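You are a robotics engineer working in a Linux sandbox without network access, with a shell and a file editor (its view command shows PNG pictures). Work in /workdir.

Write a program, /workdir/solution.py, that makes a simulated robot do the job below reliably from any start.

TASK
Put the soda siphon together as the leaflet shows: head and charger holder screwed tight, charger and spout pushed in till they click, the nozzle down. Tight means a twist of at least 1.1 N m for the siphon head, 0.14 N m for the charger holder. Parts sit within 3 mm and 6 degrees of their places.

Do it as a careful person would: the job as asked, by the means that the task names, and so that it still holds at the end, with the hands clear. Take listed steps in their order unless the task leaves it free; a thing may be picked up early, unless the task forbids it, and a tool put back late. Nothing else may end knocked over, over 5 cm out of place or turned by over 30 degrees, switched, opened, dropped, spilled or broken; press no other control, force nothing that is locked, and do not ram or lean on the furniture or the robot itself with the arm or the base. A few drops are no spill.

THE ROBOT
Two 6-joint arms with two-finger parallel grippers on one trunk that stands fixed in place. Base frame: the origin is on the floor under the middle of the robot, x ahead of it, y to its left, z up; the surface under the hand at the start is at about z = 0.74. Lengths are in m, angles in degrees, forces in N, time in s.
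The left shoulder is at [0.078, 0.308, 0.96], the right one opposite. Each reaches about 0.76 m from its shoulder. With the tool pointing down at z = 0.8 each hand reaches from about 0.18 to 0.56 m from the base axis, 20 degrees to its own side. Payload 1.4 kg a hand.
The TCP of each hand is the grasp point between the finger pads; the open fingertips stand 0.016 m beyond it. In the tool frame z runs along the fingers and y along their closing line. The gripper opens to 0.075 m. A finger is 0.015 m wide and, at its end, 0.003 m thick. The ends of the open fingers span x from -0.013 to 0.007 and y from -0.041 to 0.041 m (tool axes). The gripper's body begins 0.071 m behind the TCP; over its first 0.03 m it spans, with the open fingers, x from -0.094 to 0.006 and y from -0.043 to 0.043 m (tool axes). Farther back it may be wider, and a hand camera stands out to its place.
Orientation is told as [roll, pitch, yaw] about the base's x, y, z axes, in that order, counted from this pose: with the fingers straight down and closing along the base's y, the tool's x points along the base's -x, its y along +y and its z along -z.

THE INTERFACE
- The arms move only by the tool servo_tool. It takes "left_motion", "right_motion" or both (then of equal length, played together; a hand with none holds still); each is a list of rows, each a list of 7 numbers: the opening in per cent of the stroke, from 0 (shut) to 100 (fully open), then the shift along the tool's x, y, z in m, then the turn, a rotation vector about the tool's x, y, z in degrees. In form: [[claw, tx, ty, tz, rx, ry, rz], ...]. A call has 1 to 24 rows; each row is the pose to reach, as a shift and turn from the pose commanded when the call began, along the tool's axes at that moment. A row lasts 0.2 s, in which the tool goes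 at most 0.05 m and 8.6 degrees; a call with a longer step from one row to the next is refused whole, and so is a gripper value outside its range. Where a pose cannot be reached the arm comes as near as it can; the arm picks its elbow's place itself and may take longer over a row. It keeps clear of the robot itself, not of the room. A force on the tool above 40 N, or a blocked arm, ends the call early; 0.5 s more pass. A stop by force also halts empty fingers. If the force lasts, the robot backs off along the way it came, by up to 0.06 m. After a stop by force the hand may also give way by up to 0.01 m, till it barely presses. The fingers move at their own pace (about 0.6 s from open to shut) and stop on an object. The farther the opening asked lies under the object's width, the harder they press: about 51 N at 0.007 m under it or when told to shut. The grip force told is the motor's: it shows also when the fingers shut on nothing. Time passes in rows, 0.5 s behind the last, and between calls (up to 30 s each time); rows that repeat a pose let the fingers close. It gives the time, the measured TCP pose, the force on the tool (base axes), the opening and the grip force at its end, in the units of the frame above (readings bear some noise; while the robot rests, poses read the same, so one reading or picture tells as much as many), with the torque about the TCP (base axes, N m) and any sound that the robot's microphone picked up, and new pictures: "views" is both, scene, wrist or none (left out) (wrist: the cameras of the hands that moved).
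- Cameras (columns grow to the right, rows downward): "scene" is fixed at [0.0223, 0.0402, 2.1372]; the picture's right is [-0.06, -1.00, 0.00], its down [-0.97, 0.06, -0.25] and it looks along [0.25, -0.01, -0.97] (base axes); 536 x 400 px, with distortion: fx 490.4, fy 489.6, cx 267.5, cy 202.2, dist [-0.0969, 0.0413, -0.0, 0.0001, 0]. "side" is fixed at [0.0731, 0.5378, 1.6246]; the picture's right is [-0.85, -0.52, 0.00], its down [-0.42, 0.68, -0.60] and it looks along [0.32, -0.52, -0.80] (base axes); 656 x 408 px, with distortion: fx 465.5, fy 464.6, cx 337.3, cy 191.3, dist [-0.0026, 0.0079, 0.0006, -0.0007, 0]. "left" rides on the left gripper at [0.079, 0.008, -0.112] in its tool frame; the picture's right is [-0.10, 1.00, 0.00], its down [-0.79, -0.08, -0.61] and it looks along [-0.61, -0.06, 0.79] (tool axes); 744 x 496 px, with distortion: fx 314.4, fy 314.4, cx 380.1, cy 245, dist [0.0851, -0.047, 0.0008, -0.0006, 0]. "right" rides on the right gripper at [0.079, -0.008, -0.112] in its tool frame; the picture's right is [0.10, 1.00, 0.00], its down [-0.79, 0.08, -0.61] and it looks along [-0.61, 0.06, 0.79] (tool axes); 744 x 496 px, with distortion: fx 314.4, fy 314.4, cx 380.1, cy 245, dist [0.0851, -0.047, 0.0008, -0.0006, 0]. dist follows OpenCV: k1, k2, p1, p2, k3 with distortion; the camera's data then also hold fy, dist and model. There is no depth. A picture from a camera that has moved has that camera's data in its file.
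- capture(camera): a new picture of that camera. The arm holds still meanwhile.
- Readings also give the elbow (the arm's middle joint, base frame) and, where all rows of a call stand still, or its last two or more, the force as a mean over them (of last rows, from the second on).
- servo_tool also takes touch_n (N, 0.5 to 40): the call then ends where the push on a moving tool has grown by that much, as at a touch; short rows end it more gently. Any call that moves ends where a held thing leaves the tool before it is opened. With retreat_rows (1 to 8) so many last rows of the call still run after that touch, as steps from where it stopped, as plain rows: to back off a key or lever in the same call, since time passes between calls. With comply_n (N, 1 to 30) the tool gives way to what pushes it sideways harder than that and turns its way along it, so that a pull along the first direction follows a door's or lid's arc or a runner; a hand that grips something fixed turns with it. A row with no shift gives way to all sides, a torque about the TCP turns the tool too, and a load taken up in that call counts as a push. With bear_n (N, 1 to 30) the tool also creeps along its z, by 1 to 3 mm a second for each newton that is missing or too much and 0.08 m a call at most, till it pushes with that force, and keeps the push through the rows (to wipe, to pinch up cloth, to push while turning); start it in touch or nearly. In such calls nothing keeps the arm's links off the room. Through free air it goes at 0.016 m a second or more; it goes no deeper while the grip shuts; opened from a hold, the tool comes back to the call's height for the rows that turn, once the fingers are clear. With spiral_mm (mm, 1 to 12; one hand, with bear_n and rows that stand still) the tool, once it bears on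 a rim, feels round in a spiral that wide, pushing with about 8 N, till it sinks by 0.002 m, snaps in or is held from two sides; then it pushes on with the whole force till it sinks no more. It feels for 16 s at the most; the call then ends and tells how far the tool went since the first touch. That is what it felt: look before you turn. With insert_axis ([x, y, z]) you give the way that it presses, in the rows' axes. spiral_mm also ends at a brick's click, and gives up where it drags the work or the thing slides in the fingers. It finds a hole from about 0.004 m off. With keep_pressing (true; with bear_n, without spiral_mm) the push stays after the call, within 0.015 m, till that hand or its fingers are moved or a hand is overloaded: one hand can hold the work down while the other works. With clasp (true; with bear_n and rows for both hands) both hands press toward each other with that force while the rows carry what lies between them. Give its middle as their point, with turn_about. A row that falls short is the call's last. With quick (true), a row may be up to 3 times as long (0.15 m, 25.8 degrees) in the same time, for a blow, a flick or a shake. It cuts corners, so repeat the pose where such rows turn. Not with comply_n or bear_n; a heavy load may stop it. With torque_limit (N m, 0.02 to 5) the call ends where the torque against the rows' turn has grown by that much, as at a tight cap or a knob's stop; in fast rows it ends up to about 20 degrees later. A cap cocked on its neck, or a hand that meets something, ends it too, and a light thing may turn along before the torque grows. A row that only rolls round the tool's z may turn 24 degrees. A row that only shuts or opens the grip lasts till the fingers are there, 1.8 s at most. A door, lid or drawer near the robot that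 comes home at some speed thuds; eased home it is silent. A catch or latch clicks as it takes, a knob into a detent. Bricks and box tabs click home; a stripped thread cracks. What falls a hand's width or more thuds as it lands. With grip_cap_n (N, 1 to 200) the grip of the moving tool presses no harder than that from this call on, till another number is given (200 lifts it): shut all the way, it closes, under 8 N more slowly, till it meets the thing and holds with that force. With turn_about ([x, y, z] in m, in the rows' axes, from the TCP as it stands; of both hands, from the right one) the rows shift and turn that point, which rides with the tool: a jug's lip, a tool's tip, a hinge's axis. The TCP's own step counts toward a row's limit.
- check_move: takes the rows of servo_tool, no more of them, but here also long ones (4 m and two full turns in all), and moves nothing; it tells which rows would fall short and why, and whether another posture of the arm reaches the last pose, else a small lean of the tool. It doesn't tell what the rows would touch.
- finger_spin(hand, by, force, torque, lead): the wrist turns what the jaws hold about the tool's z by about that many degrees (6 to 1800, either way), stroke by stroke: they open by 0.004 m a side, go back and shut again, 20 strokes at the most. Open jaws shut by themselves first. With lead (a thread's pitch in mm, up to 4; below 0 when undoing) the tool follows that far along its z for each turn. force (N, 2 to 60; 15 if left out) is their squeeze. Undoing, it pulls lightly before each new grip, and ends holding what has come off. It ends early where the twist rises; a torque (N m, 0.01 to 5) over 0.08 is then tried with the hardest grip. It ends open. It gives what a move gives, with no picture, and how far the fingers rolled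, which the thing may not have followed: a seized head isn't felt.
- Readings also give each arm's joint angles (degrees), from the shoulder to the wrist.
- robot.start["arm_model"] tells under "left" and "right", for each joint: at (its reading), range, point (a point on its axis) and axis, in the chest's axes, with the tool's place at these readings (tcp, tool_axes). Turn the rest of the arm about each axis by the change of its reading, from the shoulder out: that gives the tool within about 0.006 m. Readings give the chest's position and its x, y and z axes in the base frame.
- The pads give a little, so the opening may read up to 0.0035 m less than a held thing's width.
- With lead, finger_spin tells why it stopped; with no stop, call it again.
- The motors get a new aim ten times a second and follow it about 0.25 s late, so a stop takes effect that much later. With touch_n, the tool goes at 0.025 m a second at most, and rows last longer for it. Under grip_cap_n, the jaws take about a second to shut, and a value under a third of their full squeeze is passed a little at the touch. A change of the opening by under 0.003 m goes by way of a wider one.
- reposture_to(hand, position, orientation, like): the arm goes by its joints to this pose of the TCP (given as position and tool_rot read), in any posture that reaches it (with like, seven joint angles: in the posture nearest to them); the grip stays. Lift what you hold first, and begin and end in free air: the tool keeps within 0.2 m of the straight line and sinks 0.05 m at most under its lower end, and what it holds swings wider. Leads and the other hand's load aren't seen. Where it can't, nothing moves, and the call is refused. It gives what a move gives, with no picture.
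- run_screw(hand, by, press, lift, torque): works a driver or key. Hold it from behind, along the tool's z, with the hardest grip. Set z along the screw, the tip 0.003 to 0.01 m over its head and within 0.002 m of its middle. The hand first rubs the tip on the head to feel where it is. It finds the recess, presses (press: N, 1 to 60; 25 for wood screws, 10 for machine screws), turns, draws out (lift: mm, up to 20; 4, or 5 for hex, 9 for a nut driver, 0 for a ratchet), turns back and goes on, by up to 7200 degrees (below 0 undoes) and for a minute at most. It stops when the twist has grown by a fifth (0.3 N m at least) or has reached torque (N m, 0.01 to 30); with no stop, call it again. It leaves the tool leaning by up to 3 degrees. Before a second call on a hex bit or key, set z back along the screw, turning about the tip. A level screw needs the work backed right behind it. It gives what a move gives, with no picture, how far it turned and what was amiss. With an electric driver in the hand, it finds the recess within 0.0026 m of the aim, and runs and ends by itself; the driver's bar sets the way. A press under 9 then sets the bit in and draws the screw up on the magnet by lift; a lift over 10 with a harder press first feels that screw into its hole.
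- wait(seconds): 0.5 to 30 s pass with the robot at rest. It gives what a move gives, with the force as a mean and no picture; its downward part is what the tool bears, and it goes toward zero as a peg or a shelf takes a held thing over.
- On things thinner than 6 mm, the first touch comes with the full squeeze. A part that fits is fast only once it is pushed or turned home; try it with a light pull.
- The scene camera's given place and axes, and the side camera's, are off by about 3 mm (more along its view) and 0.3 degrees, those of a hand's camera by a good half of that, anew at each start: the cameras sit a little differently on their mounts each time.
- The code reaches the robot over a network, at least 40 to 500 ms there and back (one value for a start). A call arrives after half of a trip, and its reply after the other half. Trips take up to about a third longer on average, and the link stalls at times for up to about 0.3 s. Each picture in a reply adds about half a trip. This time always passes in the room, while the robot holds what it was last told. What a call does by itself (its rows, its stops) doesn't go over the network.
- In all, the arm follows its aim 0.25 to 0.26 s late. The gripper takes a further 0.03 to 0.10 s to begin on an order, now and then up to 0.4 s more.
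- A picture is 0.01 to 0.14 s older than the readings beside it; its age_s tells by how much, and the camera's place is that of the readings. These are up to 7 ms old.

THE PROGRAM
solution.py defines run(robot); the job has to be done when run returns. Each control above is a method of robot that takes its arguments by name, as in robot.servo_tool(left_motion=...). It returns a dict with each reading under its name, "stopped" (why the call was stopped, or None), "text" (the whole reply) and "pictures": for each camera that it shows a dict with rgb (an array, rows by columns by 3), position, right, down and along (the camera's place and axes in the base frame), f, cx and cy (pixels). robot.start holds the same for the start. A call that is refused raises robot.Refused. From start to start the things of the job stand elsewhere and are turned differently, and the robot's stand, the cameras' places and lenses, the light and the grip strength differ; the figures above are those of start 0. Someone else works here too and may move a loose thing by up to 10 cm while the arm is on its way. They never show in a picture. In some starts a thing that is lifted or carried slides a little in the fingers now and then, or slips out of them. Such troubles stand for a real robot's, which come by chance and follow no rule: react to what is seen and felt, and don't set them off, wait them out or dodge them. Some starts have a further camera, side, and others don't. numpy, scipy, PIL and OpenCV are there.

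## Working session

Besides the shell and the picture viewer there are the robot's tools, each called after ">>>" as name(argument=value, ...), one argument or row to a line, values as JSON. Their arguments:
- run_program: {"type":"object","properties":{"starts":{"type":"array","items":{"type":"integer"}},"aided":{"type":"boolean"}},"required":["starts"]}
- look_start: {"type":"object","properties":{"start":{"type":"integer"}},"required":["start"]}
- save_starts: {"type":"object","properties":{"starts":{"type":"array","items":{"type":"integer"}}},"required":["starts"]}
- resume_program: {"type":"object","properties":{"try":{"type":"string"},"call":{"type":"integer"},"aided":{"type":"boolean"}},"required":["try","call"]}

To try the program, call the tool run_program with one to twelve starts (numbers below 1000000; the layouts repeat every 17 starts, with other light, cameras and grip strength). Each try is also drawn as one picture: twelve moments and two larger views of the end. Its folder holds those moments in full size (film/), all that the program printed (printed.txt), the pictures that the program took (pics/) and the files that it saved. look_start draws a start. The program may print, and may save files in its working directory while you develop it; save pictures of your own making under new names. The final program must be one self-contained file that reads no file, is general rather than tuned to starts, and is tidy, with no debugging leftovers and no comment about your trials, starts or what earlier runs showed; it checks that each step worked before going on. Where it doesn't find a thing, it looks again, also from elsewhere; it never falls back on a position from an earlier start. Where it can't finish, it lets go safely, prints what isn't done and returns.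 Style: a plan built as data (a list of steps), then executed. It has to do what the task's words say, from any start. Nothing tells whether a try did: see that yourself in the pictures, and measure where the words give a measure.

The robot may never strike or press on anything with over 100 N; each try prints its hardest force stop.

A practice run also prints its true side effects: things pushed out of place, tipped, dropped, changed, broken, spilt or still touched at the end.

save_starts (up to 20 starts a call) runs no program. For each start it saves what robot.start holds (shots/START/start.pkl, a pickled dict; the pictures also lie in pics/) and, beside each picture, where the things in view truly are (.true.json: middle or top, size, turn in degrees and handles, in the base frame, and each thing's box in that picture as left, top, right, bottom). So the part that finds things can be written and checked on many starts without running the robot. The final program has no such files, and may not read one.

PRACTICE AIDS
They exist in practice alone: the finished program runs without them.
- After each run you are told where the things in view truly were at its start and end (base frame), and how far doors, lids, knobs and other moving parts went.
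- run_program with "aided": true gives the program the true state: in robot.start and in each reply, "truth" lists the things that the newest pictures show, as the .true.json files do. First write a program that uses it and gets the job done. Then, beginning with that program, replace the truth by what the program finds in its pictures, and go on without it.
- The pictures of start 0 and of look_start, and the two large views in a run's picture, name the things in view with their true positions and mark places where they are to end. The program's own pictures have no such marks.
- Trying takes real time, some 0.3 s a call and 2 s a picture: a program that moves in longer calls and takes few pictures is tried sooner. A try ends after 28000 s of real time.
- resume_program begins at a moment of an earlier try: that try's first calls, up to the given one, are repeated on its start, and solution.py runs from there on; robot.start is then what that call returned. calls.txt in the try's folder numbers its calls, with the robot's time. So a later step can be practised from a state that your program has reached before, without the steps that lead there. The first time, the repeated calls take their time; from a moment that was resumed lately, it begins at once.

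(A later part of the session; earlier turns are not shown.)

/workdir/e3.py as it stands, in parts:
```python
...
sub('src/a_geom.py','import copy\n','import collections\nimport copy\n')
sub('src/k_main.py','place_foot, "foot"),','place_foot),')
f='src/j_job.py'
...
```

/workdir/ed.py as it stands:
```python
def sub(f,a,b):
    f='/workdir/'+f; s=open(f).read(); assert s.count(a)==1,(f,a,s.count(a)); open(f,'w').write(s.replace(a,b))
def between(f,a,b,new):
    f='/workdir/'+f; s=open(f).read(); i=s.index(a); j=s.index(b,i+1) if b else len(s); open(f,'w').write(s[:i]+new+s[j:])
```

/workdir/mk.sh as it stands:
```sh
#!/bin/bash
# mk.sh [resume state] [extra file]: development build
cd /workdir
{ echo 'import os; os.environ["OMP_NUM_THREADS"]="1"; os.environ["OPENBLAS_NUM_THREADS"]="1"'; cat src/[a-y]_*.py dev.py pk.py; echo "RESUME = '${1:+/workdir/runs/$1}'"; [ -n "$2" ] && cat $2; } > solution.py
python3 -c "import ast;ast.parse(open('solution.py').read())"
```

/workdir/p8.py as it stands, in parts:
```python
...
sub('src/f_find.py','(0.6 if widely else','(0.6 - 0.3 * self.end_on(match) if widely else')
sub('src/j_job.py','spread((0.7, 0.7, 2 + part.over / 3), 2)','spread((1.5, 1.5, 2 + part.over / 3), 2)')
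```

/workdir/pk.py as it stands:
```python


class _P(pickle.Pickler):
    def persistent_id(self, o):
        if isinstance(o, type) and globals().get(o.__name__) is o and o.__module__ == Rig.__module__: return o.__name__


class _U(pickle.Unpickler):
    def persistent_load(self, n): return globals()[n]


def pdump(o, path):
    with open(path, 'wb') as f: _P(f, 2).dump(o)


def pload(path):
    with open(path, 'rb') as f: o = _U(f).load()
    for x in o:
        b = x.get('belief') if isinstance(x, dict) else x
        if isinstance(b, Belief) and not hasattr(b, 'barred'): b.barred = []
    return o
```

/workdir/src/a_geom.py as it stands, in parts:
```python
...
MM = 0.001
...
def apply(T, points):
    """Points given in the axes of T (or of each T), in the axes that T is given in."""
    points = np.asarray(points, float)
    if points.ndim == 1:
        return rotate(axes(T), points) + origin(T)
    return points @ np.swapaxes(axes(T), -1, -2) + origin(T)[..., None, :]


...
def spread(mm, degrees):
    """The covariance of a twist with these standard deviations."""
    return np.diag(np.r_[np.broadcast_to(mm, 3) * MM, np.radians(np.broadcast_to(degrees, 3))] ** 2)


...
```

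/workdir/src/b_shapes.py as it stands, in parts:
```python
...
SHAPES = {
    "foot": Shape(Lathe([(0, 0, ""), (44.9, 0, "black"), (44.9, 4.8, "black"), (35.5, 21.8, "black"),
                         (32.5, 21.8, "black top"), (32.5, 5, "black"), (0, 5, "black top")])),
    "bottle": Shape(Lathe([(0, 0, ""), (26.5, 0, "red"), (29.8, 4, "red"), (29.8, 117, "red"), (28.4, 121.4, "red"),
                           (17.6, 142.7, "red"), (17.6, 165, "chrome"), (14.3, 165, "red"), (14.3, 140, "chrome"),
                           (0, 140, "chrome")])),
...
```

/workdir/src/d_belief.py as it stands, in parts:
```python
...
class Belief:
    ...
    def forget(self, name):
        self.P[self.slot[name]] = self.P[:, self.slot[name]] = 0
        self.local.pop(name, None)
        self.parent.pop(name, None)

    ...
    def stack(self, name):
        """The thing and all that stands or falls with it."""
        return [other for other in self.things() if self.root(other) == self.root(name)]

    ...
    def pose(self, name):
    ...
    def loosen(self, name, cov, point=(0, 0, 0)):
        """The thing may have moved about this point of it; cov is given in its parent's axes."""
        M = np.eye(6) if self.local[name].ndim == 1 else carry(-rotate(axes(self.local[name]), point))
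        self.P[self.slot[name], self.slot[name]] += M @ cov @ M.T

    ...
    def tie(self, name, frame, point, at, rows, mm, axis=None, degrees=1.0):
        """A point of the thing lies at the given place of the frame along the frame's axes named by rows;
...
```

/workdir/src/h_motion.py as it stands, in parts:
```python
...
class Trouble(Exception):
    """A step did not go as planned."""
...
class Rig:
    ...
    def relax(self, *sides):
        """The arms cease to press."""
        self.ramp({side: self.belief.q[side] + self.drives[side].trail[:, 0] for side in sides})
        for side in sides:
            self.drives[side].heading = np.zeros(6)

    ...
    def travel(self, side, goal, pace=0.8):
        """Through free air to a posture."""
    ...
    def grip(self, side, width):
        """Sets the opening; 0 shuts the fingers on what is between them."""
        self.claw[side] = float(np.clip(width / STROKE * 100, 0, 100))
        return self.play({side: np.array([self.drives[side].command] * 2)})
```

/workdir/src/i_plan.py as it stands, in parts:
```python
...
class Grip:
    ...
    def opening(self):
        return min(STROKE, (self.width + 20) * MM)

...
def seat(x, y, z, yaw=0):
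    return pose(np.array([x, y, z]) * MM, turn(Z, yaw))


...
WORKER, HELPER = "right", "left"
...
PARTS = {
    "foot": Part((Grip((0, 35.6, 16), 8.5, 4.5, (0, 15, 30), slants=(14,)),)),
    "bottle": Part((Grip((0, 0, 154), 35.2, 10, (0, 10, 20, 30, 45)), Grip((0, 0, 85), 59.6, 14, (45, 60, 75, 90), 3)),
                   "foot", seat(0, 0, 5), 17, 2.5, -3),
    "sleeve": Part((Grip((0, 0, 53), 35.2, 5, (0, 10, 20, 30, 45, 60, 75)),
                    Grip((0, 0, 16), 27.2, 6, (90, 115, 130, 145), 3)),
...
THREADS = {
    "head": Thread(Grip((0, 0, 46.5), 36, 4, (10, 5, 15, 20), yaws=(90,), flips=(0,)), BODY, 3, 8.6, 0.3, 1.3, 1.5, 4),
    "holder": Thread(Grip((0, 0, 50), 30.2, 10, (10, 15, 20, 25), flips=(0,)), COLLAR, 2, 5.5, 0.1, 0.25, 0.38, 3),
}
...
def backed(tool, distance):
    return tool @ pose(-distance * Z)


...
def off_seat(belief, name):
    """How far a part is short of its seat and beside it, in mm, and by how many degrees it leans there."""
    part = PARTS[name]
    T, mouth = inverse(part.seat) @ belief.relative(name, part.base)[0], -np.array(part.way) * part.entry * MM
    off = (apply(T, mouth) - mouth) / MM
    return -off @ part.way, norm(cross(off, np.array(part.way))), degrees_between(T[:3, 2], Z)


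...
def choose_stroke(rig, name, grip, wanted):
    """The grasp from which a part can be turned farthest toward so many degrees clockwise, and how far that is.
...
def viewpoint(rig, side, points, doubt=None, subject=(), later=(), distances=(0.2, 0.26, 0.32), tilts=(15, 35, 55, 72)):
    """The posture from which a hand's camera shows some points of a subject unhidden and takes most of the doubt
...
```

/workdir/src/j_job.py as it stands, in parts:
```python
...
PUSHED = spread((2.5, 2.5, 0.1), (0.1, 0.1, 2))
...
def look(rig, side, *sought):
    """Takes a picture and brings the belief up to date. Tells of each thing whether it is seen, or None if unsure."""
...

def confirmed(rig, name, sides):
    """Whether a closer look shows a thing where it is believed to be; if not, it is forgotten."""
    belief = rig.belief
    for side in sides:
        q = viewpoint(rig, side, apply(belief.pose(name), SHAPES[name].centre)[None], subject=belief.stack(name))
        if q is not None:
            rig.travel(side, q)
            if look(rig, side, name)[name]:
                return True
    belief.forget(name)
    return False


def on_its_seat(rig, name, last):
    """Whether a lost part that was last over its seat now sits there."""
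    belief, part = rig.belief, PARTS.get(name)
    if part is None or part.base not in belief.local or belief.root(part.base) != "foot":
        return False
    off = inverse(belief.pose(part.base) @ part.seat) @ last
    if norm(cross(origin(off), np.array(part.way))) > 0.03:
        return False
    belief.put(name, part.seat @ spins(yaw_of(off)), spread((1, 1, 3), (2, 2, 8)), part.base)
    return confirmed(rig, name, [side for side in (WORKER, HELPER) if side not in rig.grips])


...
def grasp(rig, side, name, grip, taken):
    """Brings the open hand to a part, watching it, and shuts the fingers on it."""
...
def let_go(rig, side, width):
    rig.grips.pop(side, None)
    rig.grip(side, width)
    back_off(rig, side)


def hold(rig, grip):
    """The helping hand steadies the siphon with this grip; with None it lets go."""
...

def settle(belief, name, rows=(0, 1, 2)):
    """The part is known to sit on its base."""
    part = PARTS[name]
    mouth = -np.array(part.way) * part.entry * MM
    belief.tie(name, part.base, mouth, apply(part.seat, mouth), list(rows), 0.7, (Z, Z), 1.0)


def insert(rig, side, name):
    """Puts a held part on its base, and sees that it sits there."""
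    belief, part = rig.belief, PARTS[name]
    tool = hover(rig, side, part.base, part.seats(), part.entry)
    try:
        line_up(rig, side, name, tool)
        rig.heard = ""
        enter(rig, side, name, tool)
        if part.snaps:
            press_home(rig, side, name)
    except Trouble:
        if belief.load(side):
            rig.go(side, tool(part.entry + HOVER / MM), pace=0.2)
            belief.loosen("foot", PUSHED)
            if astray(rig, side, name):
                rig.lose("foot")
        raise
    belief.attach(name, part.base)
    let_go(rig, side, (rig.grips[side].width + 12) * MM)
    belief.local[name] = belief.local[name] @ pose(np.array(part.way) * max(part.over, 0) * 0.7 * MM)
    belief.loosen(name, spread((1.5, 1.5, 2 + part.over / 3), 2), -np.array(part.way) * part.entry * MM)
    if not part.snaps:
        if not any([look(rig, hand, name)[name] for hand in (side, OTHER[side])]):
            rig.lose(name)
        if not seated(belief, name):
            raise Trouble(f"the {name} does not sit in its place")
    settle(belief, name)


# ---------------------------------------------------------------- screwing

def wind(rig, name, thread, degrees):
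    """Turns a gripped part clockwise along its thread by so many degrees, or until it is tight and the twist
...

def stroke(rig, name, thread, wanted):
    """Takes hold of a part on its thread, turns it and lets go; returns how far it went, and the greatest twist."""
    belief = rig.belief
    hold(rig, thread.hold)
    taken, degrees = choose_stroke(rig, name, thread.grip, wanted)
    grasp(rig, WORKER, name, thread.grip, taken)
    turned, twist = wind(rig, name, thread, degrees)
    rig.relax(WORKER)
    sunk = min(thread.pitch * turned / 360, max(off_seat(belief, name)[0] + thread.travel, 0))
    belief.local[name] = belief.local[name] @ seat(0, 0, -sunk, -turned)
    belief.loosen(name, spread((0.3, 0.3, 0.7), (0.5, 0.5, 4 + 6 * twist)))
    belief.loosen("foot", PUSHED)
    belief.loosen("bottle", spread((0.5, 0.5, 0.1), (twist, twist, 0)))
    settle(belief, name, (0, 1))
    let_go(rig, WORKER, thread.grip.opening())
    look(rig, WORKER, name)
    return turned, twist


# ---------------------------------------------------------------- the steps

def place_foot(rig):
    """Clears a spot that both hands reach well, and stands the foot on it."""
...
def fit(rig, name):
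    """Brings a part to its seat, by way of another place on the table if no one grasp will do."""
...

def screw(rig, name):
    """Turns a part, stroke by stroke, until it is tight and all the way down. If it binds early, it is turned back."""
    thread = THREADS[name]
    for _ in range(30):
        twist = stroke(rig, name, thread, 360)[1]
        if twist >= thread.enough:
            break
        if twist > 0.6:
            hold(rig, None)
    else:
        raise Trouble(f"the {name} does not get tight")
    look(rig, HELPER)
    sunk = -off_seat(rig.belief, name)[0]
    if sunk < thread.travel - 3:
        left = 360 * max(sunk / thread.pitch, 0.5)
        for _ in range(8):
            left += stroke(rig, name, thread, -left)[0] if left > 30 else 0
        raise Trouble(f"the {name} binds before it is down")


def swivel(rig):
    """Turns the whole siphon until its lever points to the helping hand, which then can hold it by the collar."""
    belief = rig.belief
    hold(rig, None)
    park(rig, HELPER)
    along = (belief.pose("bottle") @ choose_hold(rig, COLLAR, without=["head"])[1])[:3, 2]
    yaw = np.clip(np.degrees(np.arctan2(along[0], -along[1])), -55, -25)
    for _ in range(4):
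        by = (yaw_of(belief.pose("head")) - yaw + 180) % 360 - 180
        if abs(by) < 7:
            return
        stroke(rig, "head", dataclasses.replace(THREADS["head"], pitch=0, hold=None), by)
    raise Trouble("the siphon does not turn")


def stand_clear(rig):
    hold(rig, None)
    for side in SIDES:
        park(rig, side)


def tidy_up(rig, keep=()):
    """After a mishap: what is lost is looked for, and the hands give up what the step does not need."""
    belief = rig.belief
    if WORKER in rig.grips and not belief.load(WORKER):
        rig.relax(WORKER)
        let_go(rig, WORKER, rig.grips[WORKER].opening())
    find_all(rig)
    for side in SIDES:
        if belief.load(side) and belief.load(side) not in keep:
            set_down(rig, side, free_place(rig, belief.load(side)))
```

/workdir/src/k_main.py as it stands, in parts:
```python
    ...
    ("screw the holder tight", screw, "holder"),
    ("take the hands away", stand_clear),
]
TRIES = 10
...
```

```bash
cd /workdir; sed -n 60,234p src/h_motion.py; sed -n 110,133p src/i_plan.py; grep -n "backed" src/*.py
```

```text
        self.robot = robot
        self.chains = {side: Chain(robot.start, side) for side in SIDES}
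        self.belief, self.widths = Belief(self.chains), {}
        self.eyes = Eyes(self.belief, self.widths, {})
        self.claw = {side: 100.0 for side in SIDES}
        self.grips, self.missing, self.heard, self.spot, self.steady = {}, {}, "", None, None
        self.read(robot.start)
        self.drives = {side: Drive(self.belief.q[side]) for side in SIDES}

    def read(self, reply):
        self.reply = reply
        for side in SIDES:
            self.belief.moved(side, self.chains[side].read(reply))
            self.widths[side] = reply[side + "_width"]

    def call(self, name, **arguments):
        try:
            reply = getattr(self.robot, name)(**arguments)
        except self.robot.Refused as refusal:
            raise Trouble(f"the robot refused a call ({refusal})") from None
        self.heard += str(reply.get("heard") or "")
        if "clock" in reply:
            self.read(reply)
        return reply

    def lose(self, name):
        """A thing has to be looked for, near where it last was. What it bears is expected to be on it still."""
        belief = self.belief
        borne = [other for other in belief.stack(name) if other != name and belief.root(name) == name]
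        self.missing[name] = belief.pose(name), {other: (belief.local[other], belief.parent[other]) for other in borne}
        for other in (name, *borne):
            belief.forget(other)
            self.eyes.misses[other] = 0

    def feel_grips(self):
        """Fingers that have shut all the way have lost what they held."""
        for side in [side for side in self.grips if self.widths[side] < 2.5 * MM]:
            name = self.belief.load(side)
            del self.grips[side]
            if name:
                self.lose(name)
            raise Trouble(f"the {name or 'siphon'} has slipped out of the fingers")

    def picture(self, side):
        return self.call("capture", camera=side)["pictures"][side]

    def commands(self, side, path, pace):
        """Joint commands, one to a row, that take the arm along a path of postures in spite of its sticking."""
        chain, drive = self.chains[side], copy.copy(self.drives[side])
        last, rows = self.belief.q[side], []
        for corner in path:
            change = corner - last
            dense = chain.frames(last + np.linspace(0, 1, 9)[:, None] * change)[0]
            steps = twist_to(dense[:-1], dense[1:])
            size = 8 * max(norm(steps[:, :3]).max() / 0.04, np.degrees(norm(steps[:, 3:]).max()) / 7)
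            count = int(max(size, effort(last, corner) / 8) / pace) + 1
            part = last + np.arange(1, count + 1)[:, None] / count * change + drive.lead(last, change)
            first = twist_to(*chain.frames(np.array([drive.command, part[0]]))[0])
            if norm(first[:3]) > 0.047 or np.degrees(norm(first[3:])) > 8.1:
                rows += list(np.linspace(drive.command, part[0], 4)[1:-1])
            rows += list(part)
            last, drive.command, drive.heading = corner, part[-1], np.sign(change)
        return np.array(rows)

    def rows(self, side, commands):
        now, *poses = self.chains[side].frames(np.vstack([self.drives[side].command, commands]))[0]
        steps = inverse(now) @ np.array(poses)
        return np.c_[np.full(len(steps), self.claw[side]), origin(steps), np.degrees(rot_log(axes(steps)))].tolist()

    def play(self, commands, **options):
        """Sends equally many commands to one arm or both; False if the call fell short."""
        for i in range(0, len(next(iter(commands.values()))), 24):
            motions = {side + "_motion": self.rows(side, rows[i:i + 24]) for side, rows in commands.items()}
            reply = self.call("servo_tool", **motions, **options)
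            done = not reply["stopped"] and "out of reach" not in reply["text"]
            for side, rows in commands.items():
                self.drives[side].command = rows[i:i + 24][-1]
                for row in re.findall(side + r" hand out of reach\D*(\d+)", reply["text"]):
                    self.belief.barred.append((side, self.belief.q | {side: rows[min(i + int(row), len(rows) - 1)]}))
                if not done:
                    self.drives[side].lose(self.belief.q[side])
            self.feel_grips()
            if not done:
                return False
        return True

    def follow(self, side, path, pace=0.8, free=True, rest=2, **options):
        """Runs along a path of postures. In free air the joints' lag is learnt from the readings."""
        path = np.vstack([self.belief.q[side], path])
        commands = self.commands(side, path[1:], pace)
        done = self.play({side: np.vstack([commands] + [commands[-1]] * rest)}, **options)
        if done and free and rest:
            self.drives[side].learn(*path[-2:], self.belief.q[side])
        return done

    def strain(self, side, force=(0, 0, 0), at=(0, 0, 0), torque=(0, 0, 0)):
        """What the command needs in addition for the hand to exert a force at a point of the room, and a torque."""
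        q = self.belief.q[side]
        J = self.chains[side].jacobian(q + self.belief.joint_errors(side, q))[1]
        return np.r_[force, torque + np.cross(at - origin(self.belief.pose(side)), force)] @ J / STIFFNESS

    def ramp(self, goals, rest=2):
        """Changes the commands of one arm or both evenly."""
        count = max(int(effort(self.drives[side].command, goal) / 2) + 1 for side, goal in goals.items())
        share = np.minimum(np.arange(1, count + rest + 1) / count, 1)[:, None]
        return self.play({side: self.drives[side].command * (1 - share) + goal * share for side, goal in goals.items()})

    def relax(self, *sides):
        """The arms cease to press."""
        self.ramp({side: self.belief.q[side] + self.drives[side].trail[:, 0] for side in sides})
        for side in sides:
            self.drives[side].heading = np.zeros(6)

    def miss(self, side, goal, point=(0, 0, 0)):
        """How far a point of the tool is from where it would be at the goal, and the tool's turn, in mm and degrees."""
        now = self.belief.pose(side)
        return (apply(now, point) - apply(goal, point)) / MM, np.degrees(norm(twist_to(now, goal)[3:]))

    def line(self, side, goal, step=0.03):
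        """Postures on the straight way of the tool to a pose."""
        now = self.belief.pose(side)
        twist = twist_to(now, goal)
        count = int(max(norm(twist[:3]) / step, np.degrees(norm(twist[3:])) / 15)) + 1
        path, room = self.belief.posture(side, nudged(now, twist * np.arange(1, count + 1)[:, None] / count))
        if room.min() < -1.5:
            raise Trouble(f"the {side} hand cannot reach its goal")
        return path

    def go(self, side, goal, pace=0.5, **options):
        """Straight to a pose."""
        return self.follow(side, self.line(side, goal), pace, **options)

    def trim(self, side, goal, mm, point=(0, 0, 0), loose=Z, tries=6):
        """Small moves until a point of the tool is within mm of its place, or within 2.5 mm along loose.
        Shoulder and elbow can only jump, so the wrist does the finest part. It ends where the hand meets something."""
        for _ in range(tries):
            if norm(np.array(self.reply[side + "_force"])) > 16:
                self.relax(side)
                break
            off, angle = self.miss(side, goal, point)
            across = np.eye(3) - np.outer(loose, loose)
            if abs(off @ loose) > 2.5 or angle > 1.5:
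                self.go(side, goal, 0.15)
                continue
            if norm(across @ off) < mm:
                return True
            q = self.belief.q[side]
            T, J = self.chains[side].jacobian(q)
            reach = across @ (carry(rotate(axes(T), point)) @ J)[:3, 3:5]
            change = np.linalg.solve(reach.T @ reach + 0.03 ** 2 * np.eye(2), -reach.T @ off * MM)
            if np.degrees(norm(change)) > 1.2:
                self.go(side, goal, 0.15)
                continue
            change[norm(reach.T) * np.abs(change) < 0.4 * mm * MM] = 0
            self.follow(side, q + np.r_[0, 0, 0, change, 0], 0.3)
        return False

    def travel(self, side, goal, pace=0.8):
        """Through free air to a posture."""
        for _ in range(3):
            width = max(self.widths[side], self.claw[side] / 100 * STROKE)
            path = route(Room(self.belief, self.widths, side, width), self.belief.q[side], goal)
            if path is None:
                break
            for i, corner in enumerate(path, 1):
                if not self.follow(side, corner, pace, rest=2 * (i == len(path))):
                    break
            else:
                return
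        raise Trouble(f"the {side} arm finds no free way")

    def grip(self, side, width):
        """Sets the opening; 0 shuts the fingers on what is between them."""
        self.claw[side] = float(np.clip(width / STROKE * 100, 0, 100))
        return self.play({side: np.array([self.drives[side].command] * 2)})
STAND_OFF = 0.055
LIFT = 0.045
HOVER = 0.018
PARKED = {side: pose((0.25, 0.35 * OUTWARD[side], 1.0), tool_turns([8], [0])[0]) for side in SIDES}


def backed(tool, distance):
    return tool @ pose(-distance * Z)


def withdrawn(tools, distance):
    """Tool poses drawn back along the fingers; a hand that comes from the side stays level, clear of what juts out above."""
    along = tools[..., :3, 2]
    return shifted(tools, -distance * np.where(np.abs(along[..., 2:]) < 0.33, along * [1, 1, 0], along))


def leaning(tools):
    return degrees_between(tools[..., :3, 2], -Z) / 30


def yaw_of(T):
    return np.degrees(np.arctan2(T[..., 1, 0], T[..., 0, 0]))


src/i_plan.py:116:def backed(tool, distance):
src/i_plan.py:375:    gazes = np.concatenate([backed(pose(points.mean(0), turns), distance) for distance in distances])
```

```bash
cd /workdir; cat > e.py <<'EOF'
from ed import *
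sub('src/i_plan.py','''def backed(tool, distance):
    return tool @ pose(-distance * Z)


''','')
sub('src/i_plan.py','backed(pose(points.mean(0), turns), distance)','pose(points.mean(0), turns) @ pose(-distance * Z)')
sub('src/h_motion.py','''        self.grips, self.missing, self.heard, self.spot, self.steady = {}, {}, "", None, None
''','''        self.grips, self.missing, self.wound = {}, {}, collections.Counter()
        self.heard, self.spot, self.steady = "", None, None
''')
between('src/j_job.py','def confirmed(','def on_its_seat','''def shows(rig, name, sides):
    """Whether a closer look shows a thing where it is believed to be."""
    belief = rig.belief
    for side in sides:
        q = viewpoint(rig, side, apply(belief.pose(name), SHAPES[name].centre)[None], subject=belief.stack(name))
        if q is not None:
            rig.travel(side, q)
            if look(rig, side, name)[name]:
                return True
    return False


def confirmed(rig, name, sides):
    """Keeps a thing that was just found only if a closer look shows it."""
    if not shows(rig, name, sides):
        rig.belief.forget(name)
    return name in rig.belief.local


''')
between('src/j_job.py','def settle(','def insert','''def settle(belief, name, rows=(0, 1, 2), sunk=0.0):
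    """The part is known to sit on its base, so many mm down its thread."""
    part, way = PARTS[name], np.array(PARTS[name].way) * MM
    belief.tie(name, part.base, -part.entry * way, apply(part.seat, (sunk - part.entry) * way), list(rows), 0.7, (Z, Z), 1.0)


''')
sub('src/j_job.py','''    settle(belief, name)

''','''    settle(belief, name)
    rig.wound[name] = 0

''')
between('src/j_job.py','def stroke(','\n\n# ---------------------------------------------------------------- the steps','''def stroke(rig, name, thread, wanted):
    """Takes hold of a part on its thread, turns it and lets go; returns the greatest twist."""
    belief = rig.belief
    hold(rig, thread.hold)
    taken, degrees = choose_stroke(rig, name, thread.grip, wanted)
    grasp(rig, WORKER, name, thread.grip, taken)
    turned, twist = wind(rig, name, thread, degrees)
    rig.wound[name] += turned
    rig.relax(WORKER)
    sunk = min(thread.pitch * turned / 360, max(off_seat(belief, name)[0] + thread.travel, 0))
    belief.local[name] = belief.local[name] @ seat(0, 0, -sunk, -turned)
    belief.loosen(name, spread((0.3, 0.3, 0.7), (0.5, 0.5, 4 + 6 * twist)))
    belief.loosen("foot", PUSHED)
    belief.loosen("bottle", spread((0.5, 0.5, 0.1), (twist, twist, 0)))
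    settle(belief, name, (0, 1))
    let_go(rig, WORKER, thread.grip.opening())
    look(rig, WORKER, name)
    return twist
''')
between('src/j_job.py','def screw(','def swivel','''def screw(rig, name):
    """Turns a part, stroke by stroke, until it is tight. If it binds before it can be down, it is turned back."""
    thread = THREADS[name]
    if rig.belief.parent[name] != PARTS[name].base:
        fit(rig, name)
    for _ in range(30):
        twist = stroke(rig, name, thread, 360)
        if twist >= thread.enough:
            break
        if twist > 0.6:
            hold(rig, None)
    else:
        raise Trouble(f"the {name} does not get tight")
    if rig.wound[name] / 360 * thread.pitch < 0.75 * thread.travel:
        for _ in range(8):
            if rig.wound[name] > -30:
                stroke(rig, name, thread, -60 - rig.wound[name])
        raise Trouble(f"the {name} binds before it is down")
    rig.belief.loosen(name, spread((0, 0, 2), 0))
    settle(rig.belief, name, sunk=thread.travel)


''')
sub('src/j_job.py','''def tidy_up(''','''def inspect(rig, *names):
    """With the hands off the siphon, sees that its outer parts are still in their places."""
    stand_clear(rig)
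    for name in names:
        if rig.belief.parent[name] != PARTS[name].base or not shows(rig, name, (WORKER, HELPER)):
            raise Trouble(f"the {name} is not seen in its place")


def tidy_up(''')
sub('src/k_main.py','''    ("take the hands away", stand_clear),
''','''    ("see that all is in its place", inspect, "bottle", "spout", "holder"),
    ("take the hands away", stand_clear),
''')
EOF
PYTHONPATH=. python3 e.py; grep -n "^import\|^from" src/*.py; grep -n "def loosen" -A12 src/d_belief.py;  grep -n "def spread" -A6 src/*.py; grep -n "def forget" -A14 src/d_belief.py
```

```text
src/a_geom.py:1:import collections
src/a_geom.py:2:import copy
src/a_geom.py:3:import dataclasses
src/a_geom.py:4:import functools
src/a_geom.py:5:import itertools
src/a_geom.py:6:import re
src/a_geom.py:8:import cv2
src/a_geom.py:9:import numpy as np
src/a_geom.py:10:from numpy.lib.stride_tricks import sliding_window_view
src/a_geom.py:11:from scipy.sparse.csgraph import dijkstra
src/a_geom.py:12:from scipy.spatial import ConvexHull
src/a_geom.py:13:from scipy.spatial.distance import cdist
src/a_geom.py:14:from scipy.spatial.transform import Rotation
155:    def loosen(self, name, cov, point=(0, 0, 0)):
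156-        """The thing may have moved about this point of it; cov is given in its parent's axes."""
157-        M = np.eye(6) if self.local[name].ndim == 1 else carry(-rotate(axes(self.local[name]), point))
158-        self.P[self.slot[name], self.slot[name]] += M @ cov @ M.T
159-
160-    def attach(self, name, parent):
161-        """From now on the thing moves with this parent."""
162-        local, J = self.relative(name, parent)
163-        M = np.eye(len(self.P))
164-        M[self.slot[name]] = J
165-        self.P = M @ self.P @ M.T
166-        self.parent[name], self.local[name] = parent, local
167-
src/a_geom.py:121:def spread(mm, degrees):
src/a_geom.py-122-    """The covariance of a twist with these standard deviations."""
src/a_geom.py-123-    return np.diag(np.r_[np.broadcast_to(mm, 3) * MM, np.radians(np.broadcast_to(degrees, 3))] ** 2)
src/a_geom.py-124-
src/a_geom.py-125-
src/a_geom.py-126-def orthonormal(R):
src/a_geom.py-127-    u, _, vt = np.linalg.svd(R)
43:    def forget(self, name):
44-        self.P[self.slot[name]] = self.P[:, self.slot[name]] = 0
45-        self.local.pop(name, None)
46-        self.parent.pop(name, None)
47-
48-    def things(self):
49-        return [name for name in SHAPES if name in self.local]
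50-
51-    def root(self, name):
52-        """The hand that carries a thing, or else the thing that stands on the table under it."""
53-        while name not in SIDES and self.parent[name]:
54-            name = self.parent[name]
55-        return name
56-
57-    def stack(self, name):
```

```bash
cd /workdir; grep -n "LOOK\|gasket in hand\|PUSH\|^!!\|^== \|TAKE" runs/037_start96/log.txt | awk '/step 5/,/step 6/' | cut -c1-230
```

```text
216:== step 5 fit ['gasket'] after call 138 real 383s cpu 56
217:   TAKE gasket left cost 1.3 grip (0, 0, 3.6) tilt 20 up -0.3
222: #143 LOOK l gasket=True left+0.67/1 gask+0.55/1
225: #145 LOOK l gasket=True left+0.61/1 gask+0.53/3
232: #149 LOOK l gasket=True left+0.62/1 gask+0.58/1
233:     gasket in hand [ 4.3 -0.2 17.9] ax [-18.7   0.9 -54.2] to seat [  89.1  277.1 -138.3] 1.4deg sd [16.   5.6  3.8] ERR [-1.8  3.1 -2.1] tilt 1/0
237: #153 LOOK l gasket=True left+0.40/0 bott+0.55/1 gask+0.61/0 bloc+0.63/1 tube+0.77/1 slee+0.68/1 hold+0.80/1 char+0.72/1 head+0.48/0 spou+0.30/0
238:     gasket in hand [ 4.3 -0.3 17.9] ax [-18.5   0.8 -54.2] to seat [ 2.8 -0.6 53.3] 0.5deg sd [0.6 0.9 0.8] ERR [ 0.6 -0.  -0.9] tilt 1/1
242: #157 LOOK r gasket=None righ+0.47/1 bott!0.32/6 gask?0.01/0 foot?0.05/1 bloc+0.34/5 tube+0.58/5 slee+0.57/2 hold+0.66/3 char+0.62/1 head+0.55/1 spou+0.53/1
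243:     gasket in hand [ 4.3 -0.2 17.9] ax [-18.5   0.8 -54.2] to seat [ 3.  -1.3 53.7] 0.6deg sd [0.7 0.9 0.8] ERR [ 0.6  0.2 -0.5] tilt 1/1
246: #159 LOOK r gasket=None,bottle=False righ+0.49/2 bott!0.03/0 gask?0.02/0 foot?0.04/0 bloc+0.41/1 slee?0.09/0 hold+0.69/1 char+0.64/1 head?0.13/1 spou+0.58/1
247:     gasket in hand [ 4.3 -0.3 17.9] ax [-18.5   0.8 -54.2] to seat [ 1.1  0.1 18.5] 0.1deg sd [0.7 0.9 0.8] ERR [ 0.9 -0.5  0.3] tilt 0/1
248: #160 LOOK l gasket=True,bottle=True left+0.38/1 bott+0.48/1 gask+0.52/0 bloc?0.05/1 slee+0.61/1 hold+0.51/3 char+0.40/2 head+0.49/1 spou?0.04/0
249:     gasket in hand [ 4.3 -0.3 18. ] ax [-18.1   1.  -54.4] to seat [ 0.6  0.4 18.2] 0.5deg sd [0.5 0.7 0.8] ERR [ 0.4 -0.1 -0. ] tilt 1/1
254:   PUSH gasket calls 1 miss [1.  0.2 2.4] to seat [ 1.   0.2 10.4]
255: #164 LOOK r gasket=True,bottle=True righ+0.48/1 bott+0.56/4 gask+0.38/2 foot?0.06/0 bloc+0.43/1 slee+0.43/0 hold+0.71/1 char+0.63/1 head?0.13/1 spou+0.55/1
256:     gasket in hand [-3.8  0.7 15.8] ax [-15.   -0.8 -55.3] to seat [-4.1 -2.2 14. ] 3.3deg sd [2.3 1.7 2.6] ERR [-3.8  0.6  2.8] tilt 4/2
257: #165 LOOK l gasket=True,bottle=False left+0.38/1 bott!0.11/2 gask+0.47/2 bloc?0.02/0 slee?0.05/1 hold+0.52/1 char+0.38/1 head+0.49/1 spou?0.05/0
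258:     gasket in hand [ 4.4 -0.3 17.9] ax [-18.1   1.1 -54.3] to seat [-4.7  4.9  9.6] 1.0deg sd [1.7 1.7 2.1] ERR [-2.4  7.3 -1.7] tilt 0/2
261: #167 LOOK r gasket=None,bottle=True righ+0.49/2 bott+0.63/1 gask?0.05/0 foot?0.06/0 bloc+0.43/1 tube+0.59/1 slee+0.64/1 hold+0.71/0 char+0.62/1 head?0.12/1 spou+0.54/0
262:     gasket in hand [ 4.4 -0.3 17.9] ax [-18.1   1.1 -54.3] to seat [-3.6 -1.  37.1] 0.2deg sd [1.5 1.6 1.7] ERR [-4.9  7.6 -0.1] tilt 1/1
263: #168 LOOK l gasket=True,bottle=None left+0.39/0 bott?0.40/8 gask+0.52/0 bloc+0.73/1 tube?0.71/7 slee?0.06/0 hold+0.43/1 char+0.33/1 head+0.49/1 spou+0.39/1
264:     gasket in hand [ 4.5 -0.2 17.7] ax [-18.4   0.7 -54.3] to seat [-3.2 -1.2 37.2] 0.3deg sd [1.4 1.4 1.5] ERR [-4.5  7.3 -0. ] tilt 1/1
265:!! TROUBLE after call 168: the gasket misses its place < fit insert enter
272: #170 LOOK l gasket=True left+0.52/1 bott+0.44/3 gask+0.57/1 bloc+0.67/1 tube+0.72/1 slee+0.59/1 char+0.40/1 head+0.51/1 spou+0.33/0
273:     gasket in hand [ 4.3 -0.2 18. ] ax [-18.4   0.7 -54.3] to seat [ 7.8 -2.6 49. ] 0.9deg sd [0.6 1.2 0.8] ERR [ 0.5  1.  -0.2] tilt 1/2
275: #172 LOOK r gasket=True righ+0.52/1 bott+0.58/4 gask+0.44/0 foot?0.06/0 bloc+0.46/1 tube+0.64/1 slee+0.64/1 hold+0.64/1 char+0.30/1 head+0.58/1 spou+0.34/3
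276:     gasket in hand [ 2.9 -0.3 17.8] ax [-16.7   1.2 -54.8] to seat [ 7.8 -3.2 50.5] 1.6deg sd [1.4 1.4 1.1] ERR [0.7 0.5 1.2] tilt 2/2
279: #174 LOOK r gasket=True,bottle=True righ+0.48/2 bott+0.61/1 gask+0.46/0 foot?0.06/0 bloc+0.47/2 slee+0.54/0 hold+0.62/3 char+0.37/2 head+0.53/2 spou+0.51/1
280:     gasket in hand [ 2.9 -0.3 17.9] ax [-17.    1.4 -54.7] to seat [ 0.7 -0.2 22.2] 0.2deg sd [1.3 1.  1.1] ERR [0.3 0.6 0.9] tilt 1/2
281: #175 LOOK l gasket=True,bottle=True left+0.52/1 bott+0.50/1 gask+0.66/1 bloc+0.70/3 slee+0.64/1 char+0.57/0 head+0.27/2 spou+0.29/1
282:     gasket in hand [ 3.9 -0.1 18.6] ax [-17.8   1.1 -54.4] to seat [ 0.9  0.2 21.4] 0.7deg sd [0.4 0.5 0.5] ERR [0.5 0.8 0.1] tilt 1/2
289:   PUSH gasket calls 1 miss [ 0.6 -0.9  2.4] to seat [ 0.8 -0.8 10.4]
290: #180 LOOK r gasket=True,bottle=True righ+0.47/1 bott+0.61/1 gask+0.39/1 foot?0.06/0 bloc+0.47/1 slee+0.39/1 hold+0.63/1 char+0.52/2 head+0.54/1 spou+0.53/0
291:     gasket in hand [ 3.6 -0.1 18.6] ax [-17.8   1.1 -54.5] to seat [ 1.  -1.  10.5] 0.7deg sd [0.6 0.6 0.7] ERR [ 1.3  0.6 -0.8] tilt 1/1
292: #181 LOOK l gasket=True,bottle=True left+0.55/1 bott+0.56/2 gask+0.69/1 bloc+0.79/1 slee+0.59/2 char+0.60/1 head+0.41/2 spou+0.34/0
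293:     gasket in hand [ 4.  -0.2 18.5] ax [-18.    1.  -54.4] to seat [ 0.9 -1.2 10.5] 0.7deg sd [0.4 0.4 0.5] ERR [ 1.2  0.4 -0.8] tilt 1/1
295:   PUSH gasket calls 1 miss [-0.8 -1.1  1.8] to seat [-0.6 -1.2  2.3]
299: #185 LOOK l gasket=True left+0.56/1 bott+0.56/1 gask+0.76/1 bloc+0.76/1 slee+0.57/2 hold+0.78/1 char+0.69/1 head+0.46/1 spou+0.33/1
300: #186 LOOK r gasket=True righ+0.49/1 bott+0.61/1 gask+0.62/1 foot?0.05/0 bloc+0.46/1 slee+0.40/1 hold+0.63/0 char+0.62/1 head+0.54/1 spou+0.53/0
306:== step 6 fit ['head'] after call 186 real 474s cpu 65
```

```bash
cd /workdir; ./mk.sh; python3 -m pyflakes solution.py 2>/dev/null | head; timeout 500 python3 t17.py 6 2>&1 | tail -15 | cut -c1-200
```

```text
 6 spot 34,-1 mv foot l0.9>34,-1 | bott l-0:0 slee r10:1 tube r80:4 gask l10:1 head r20:1 H0.2@-111/76 S[165, 205, 220, 225, 110, 145] yaw -27 H0.5@-117/72 spou r10:1 char r20:1 hold r30:2 S[150]  3s
```

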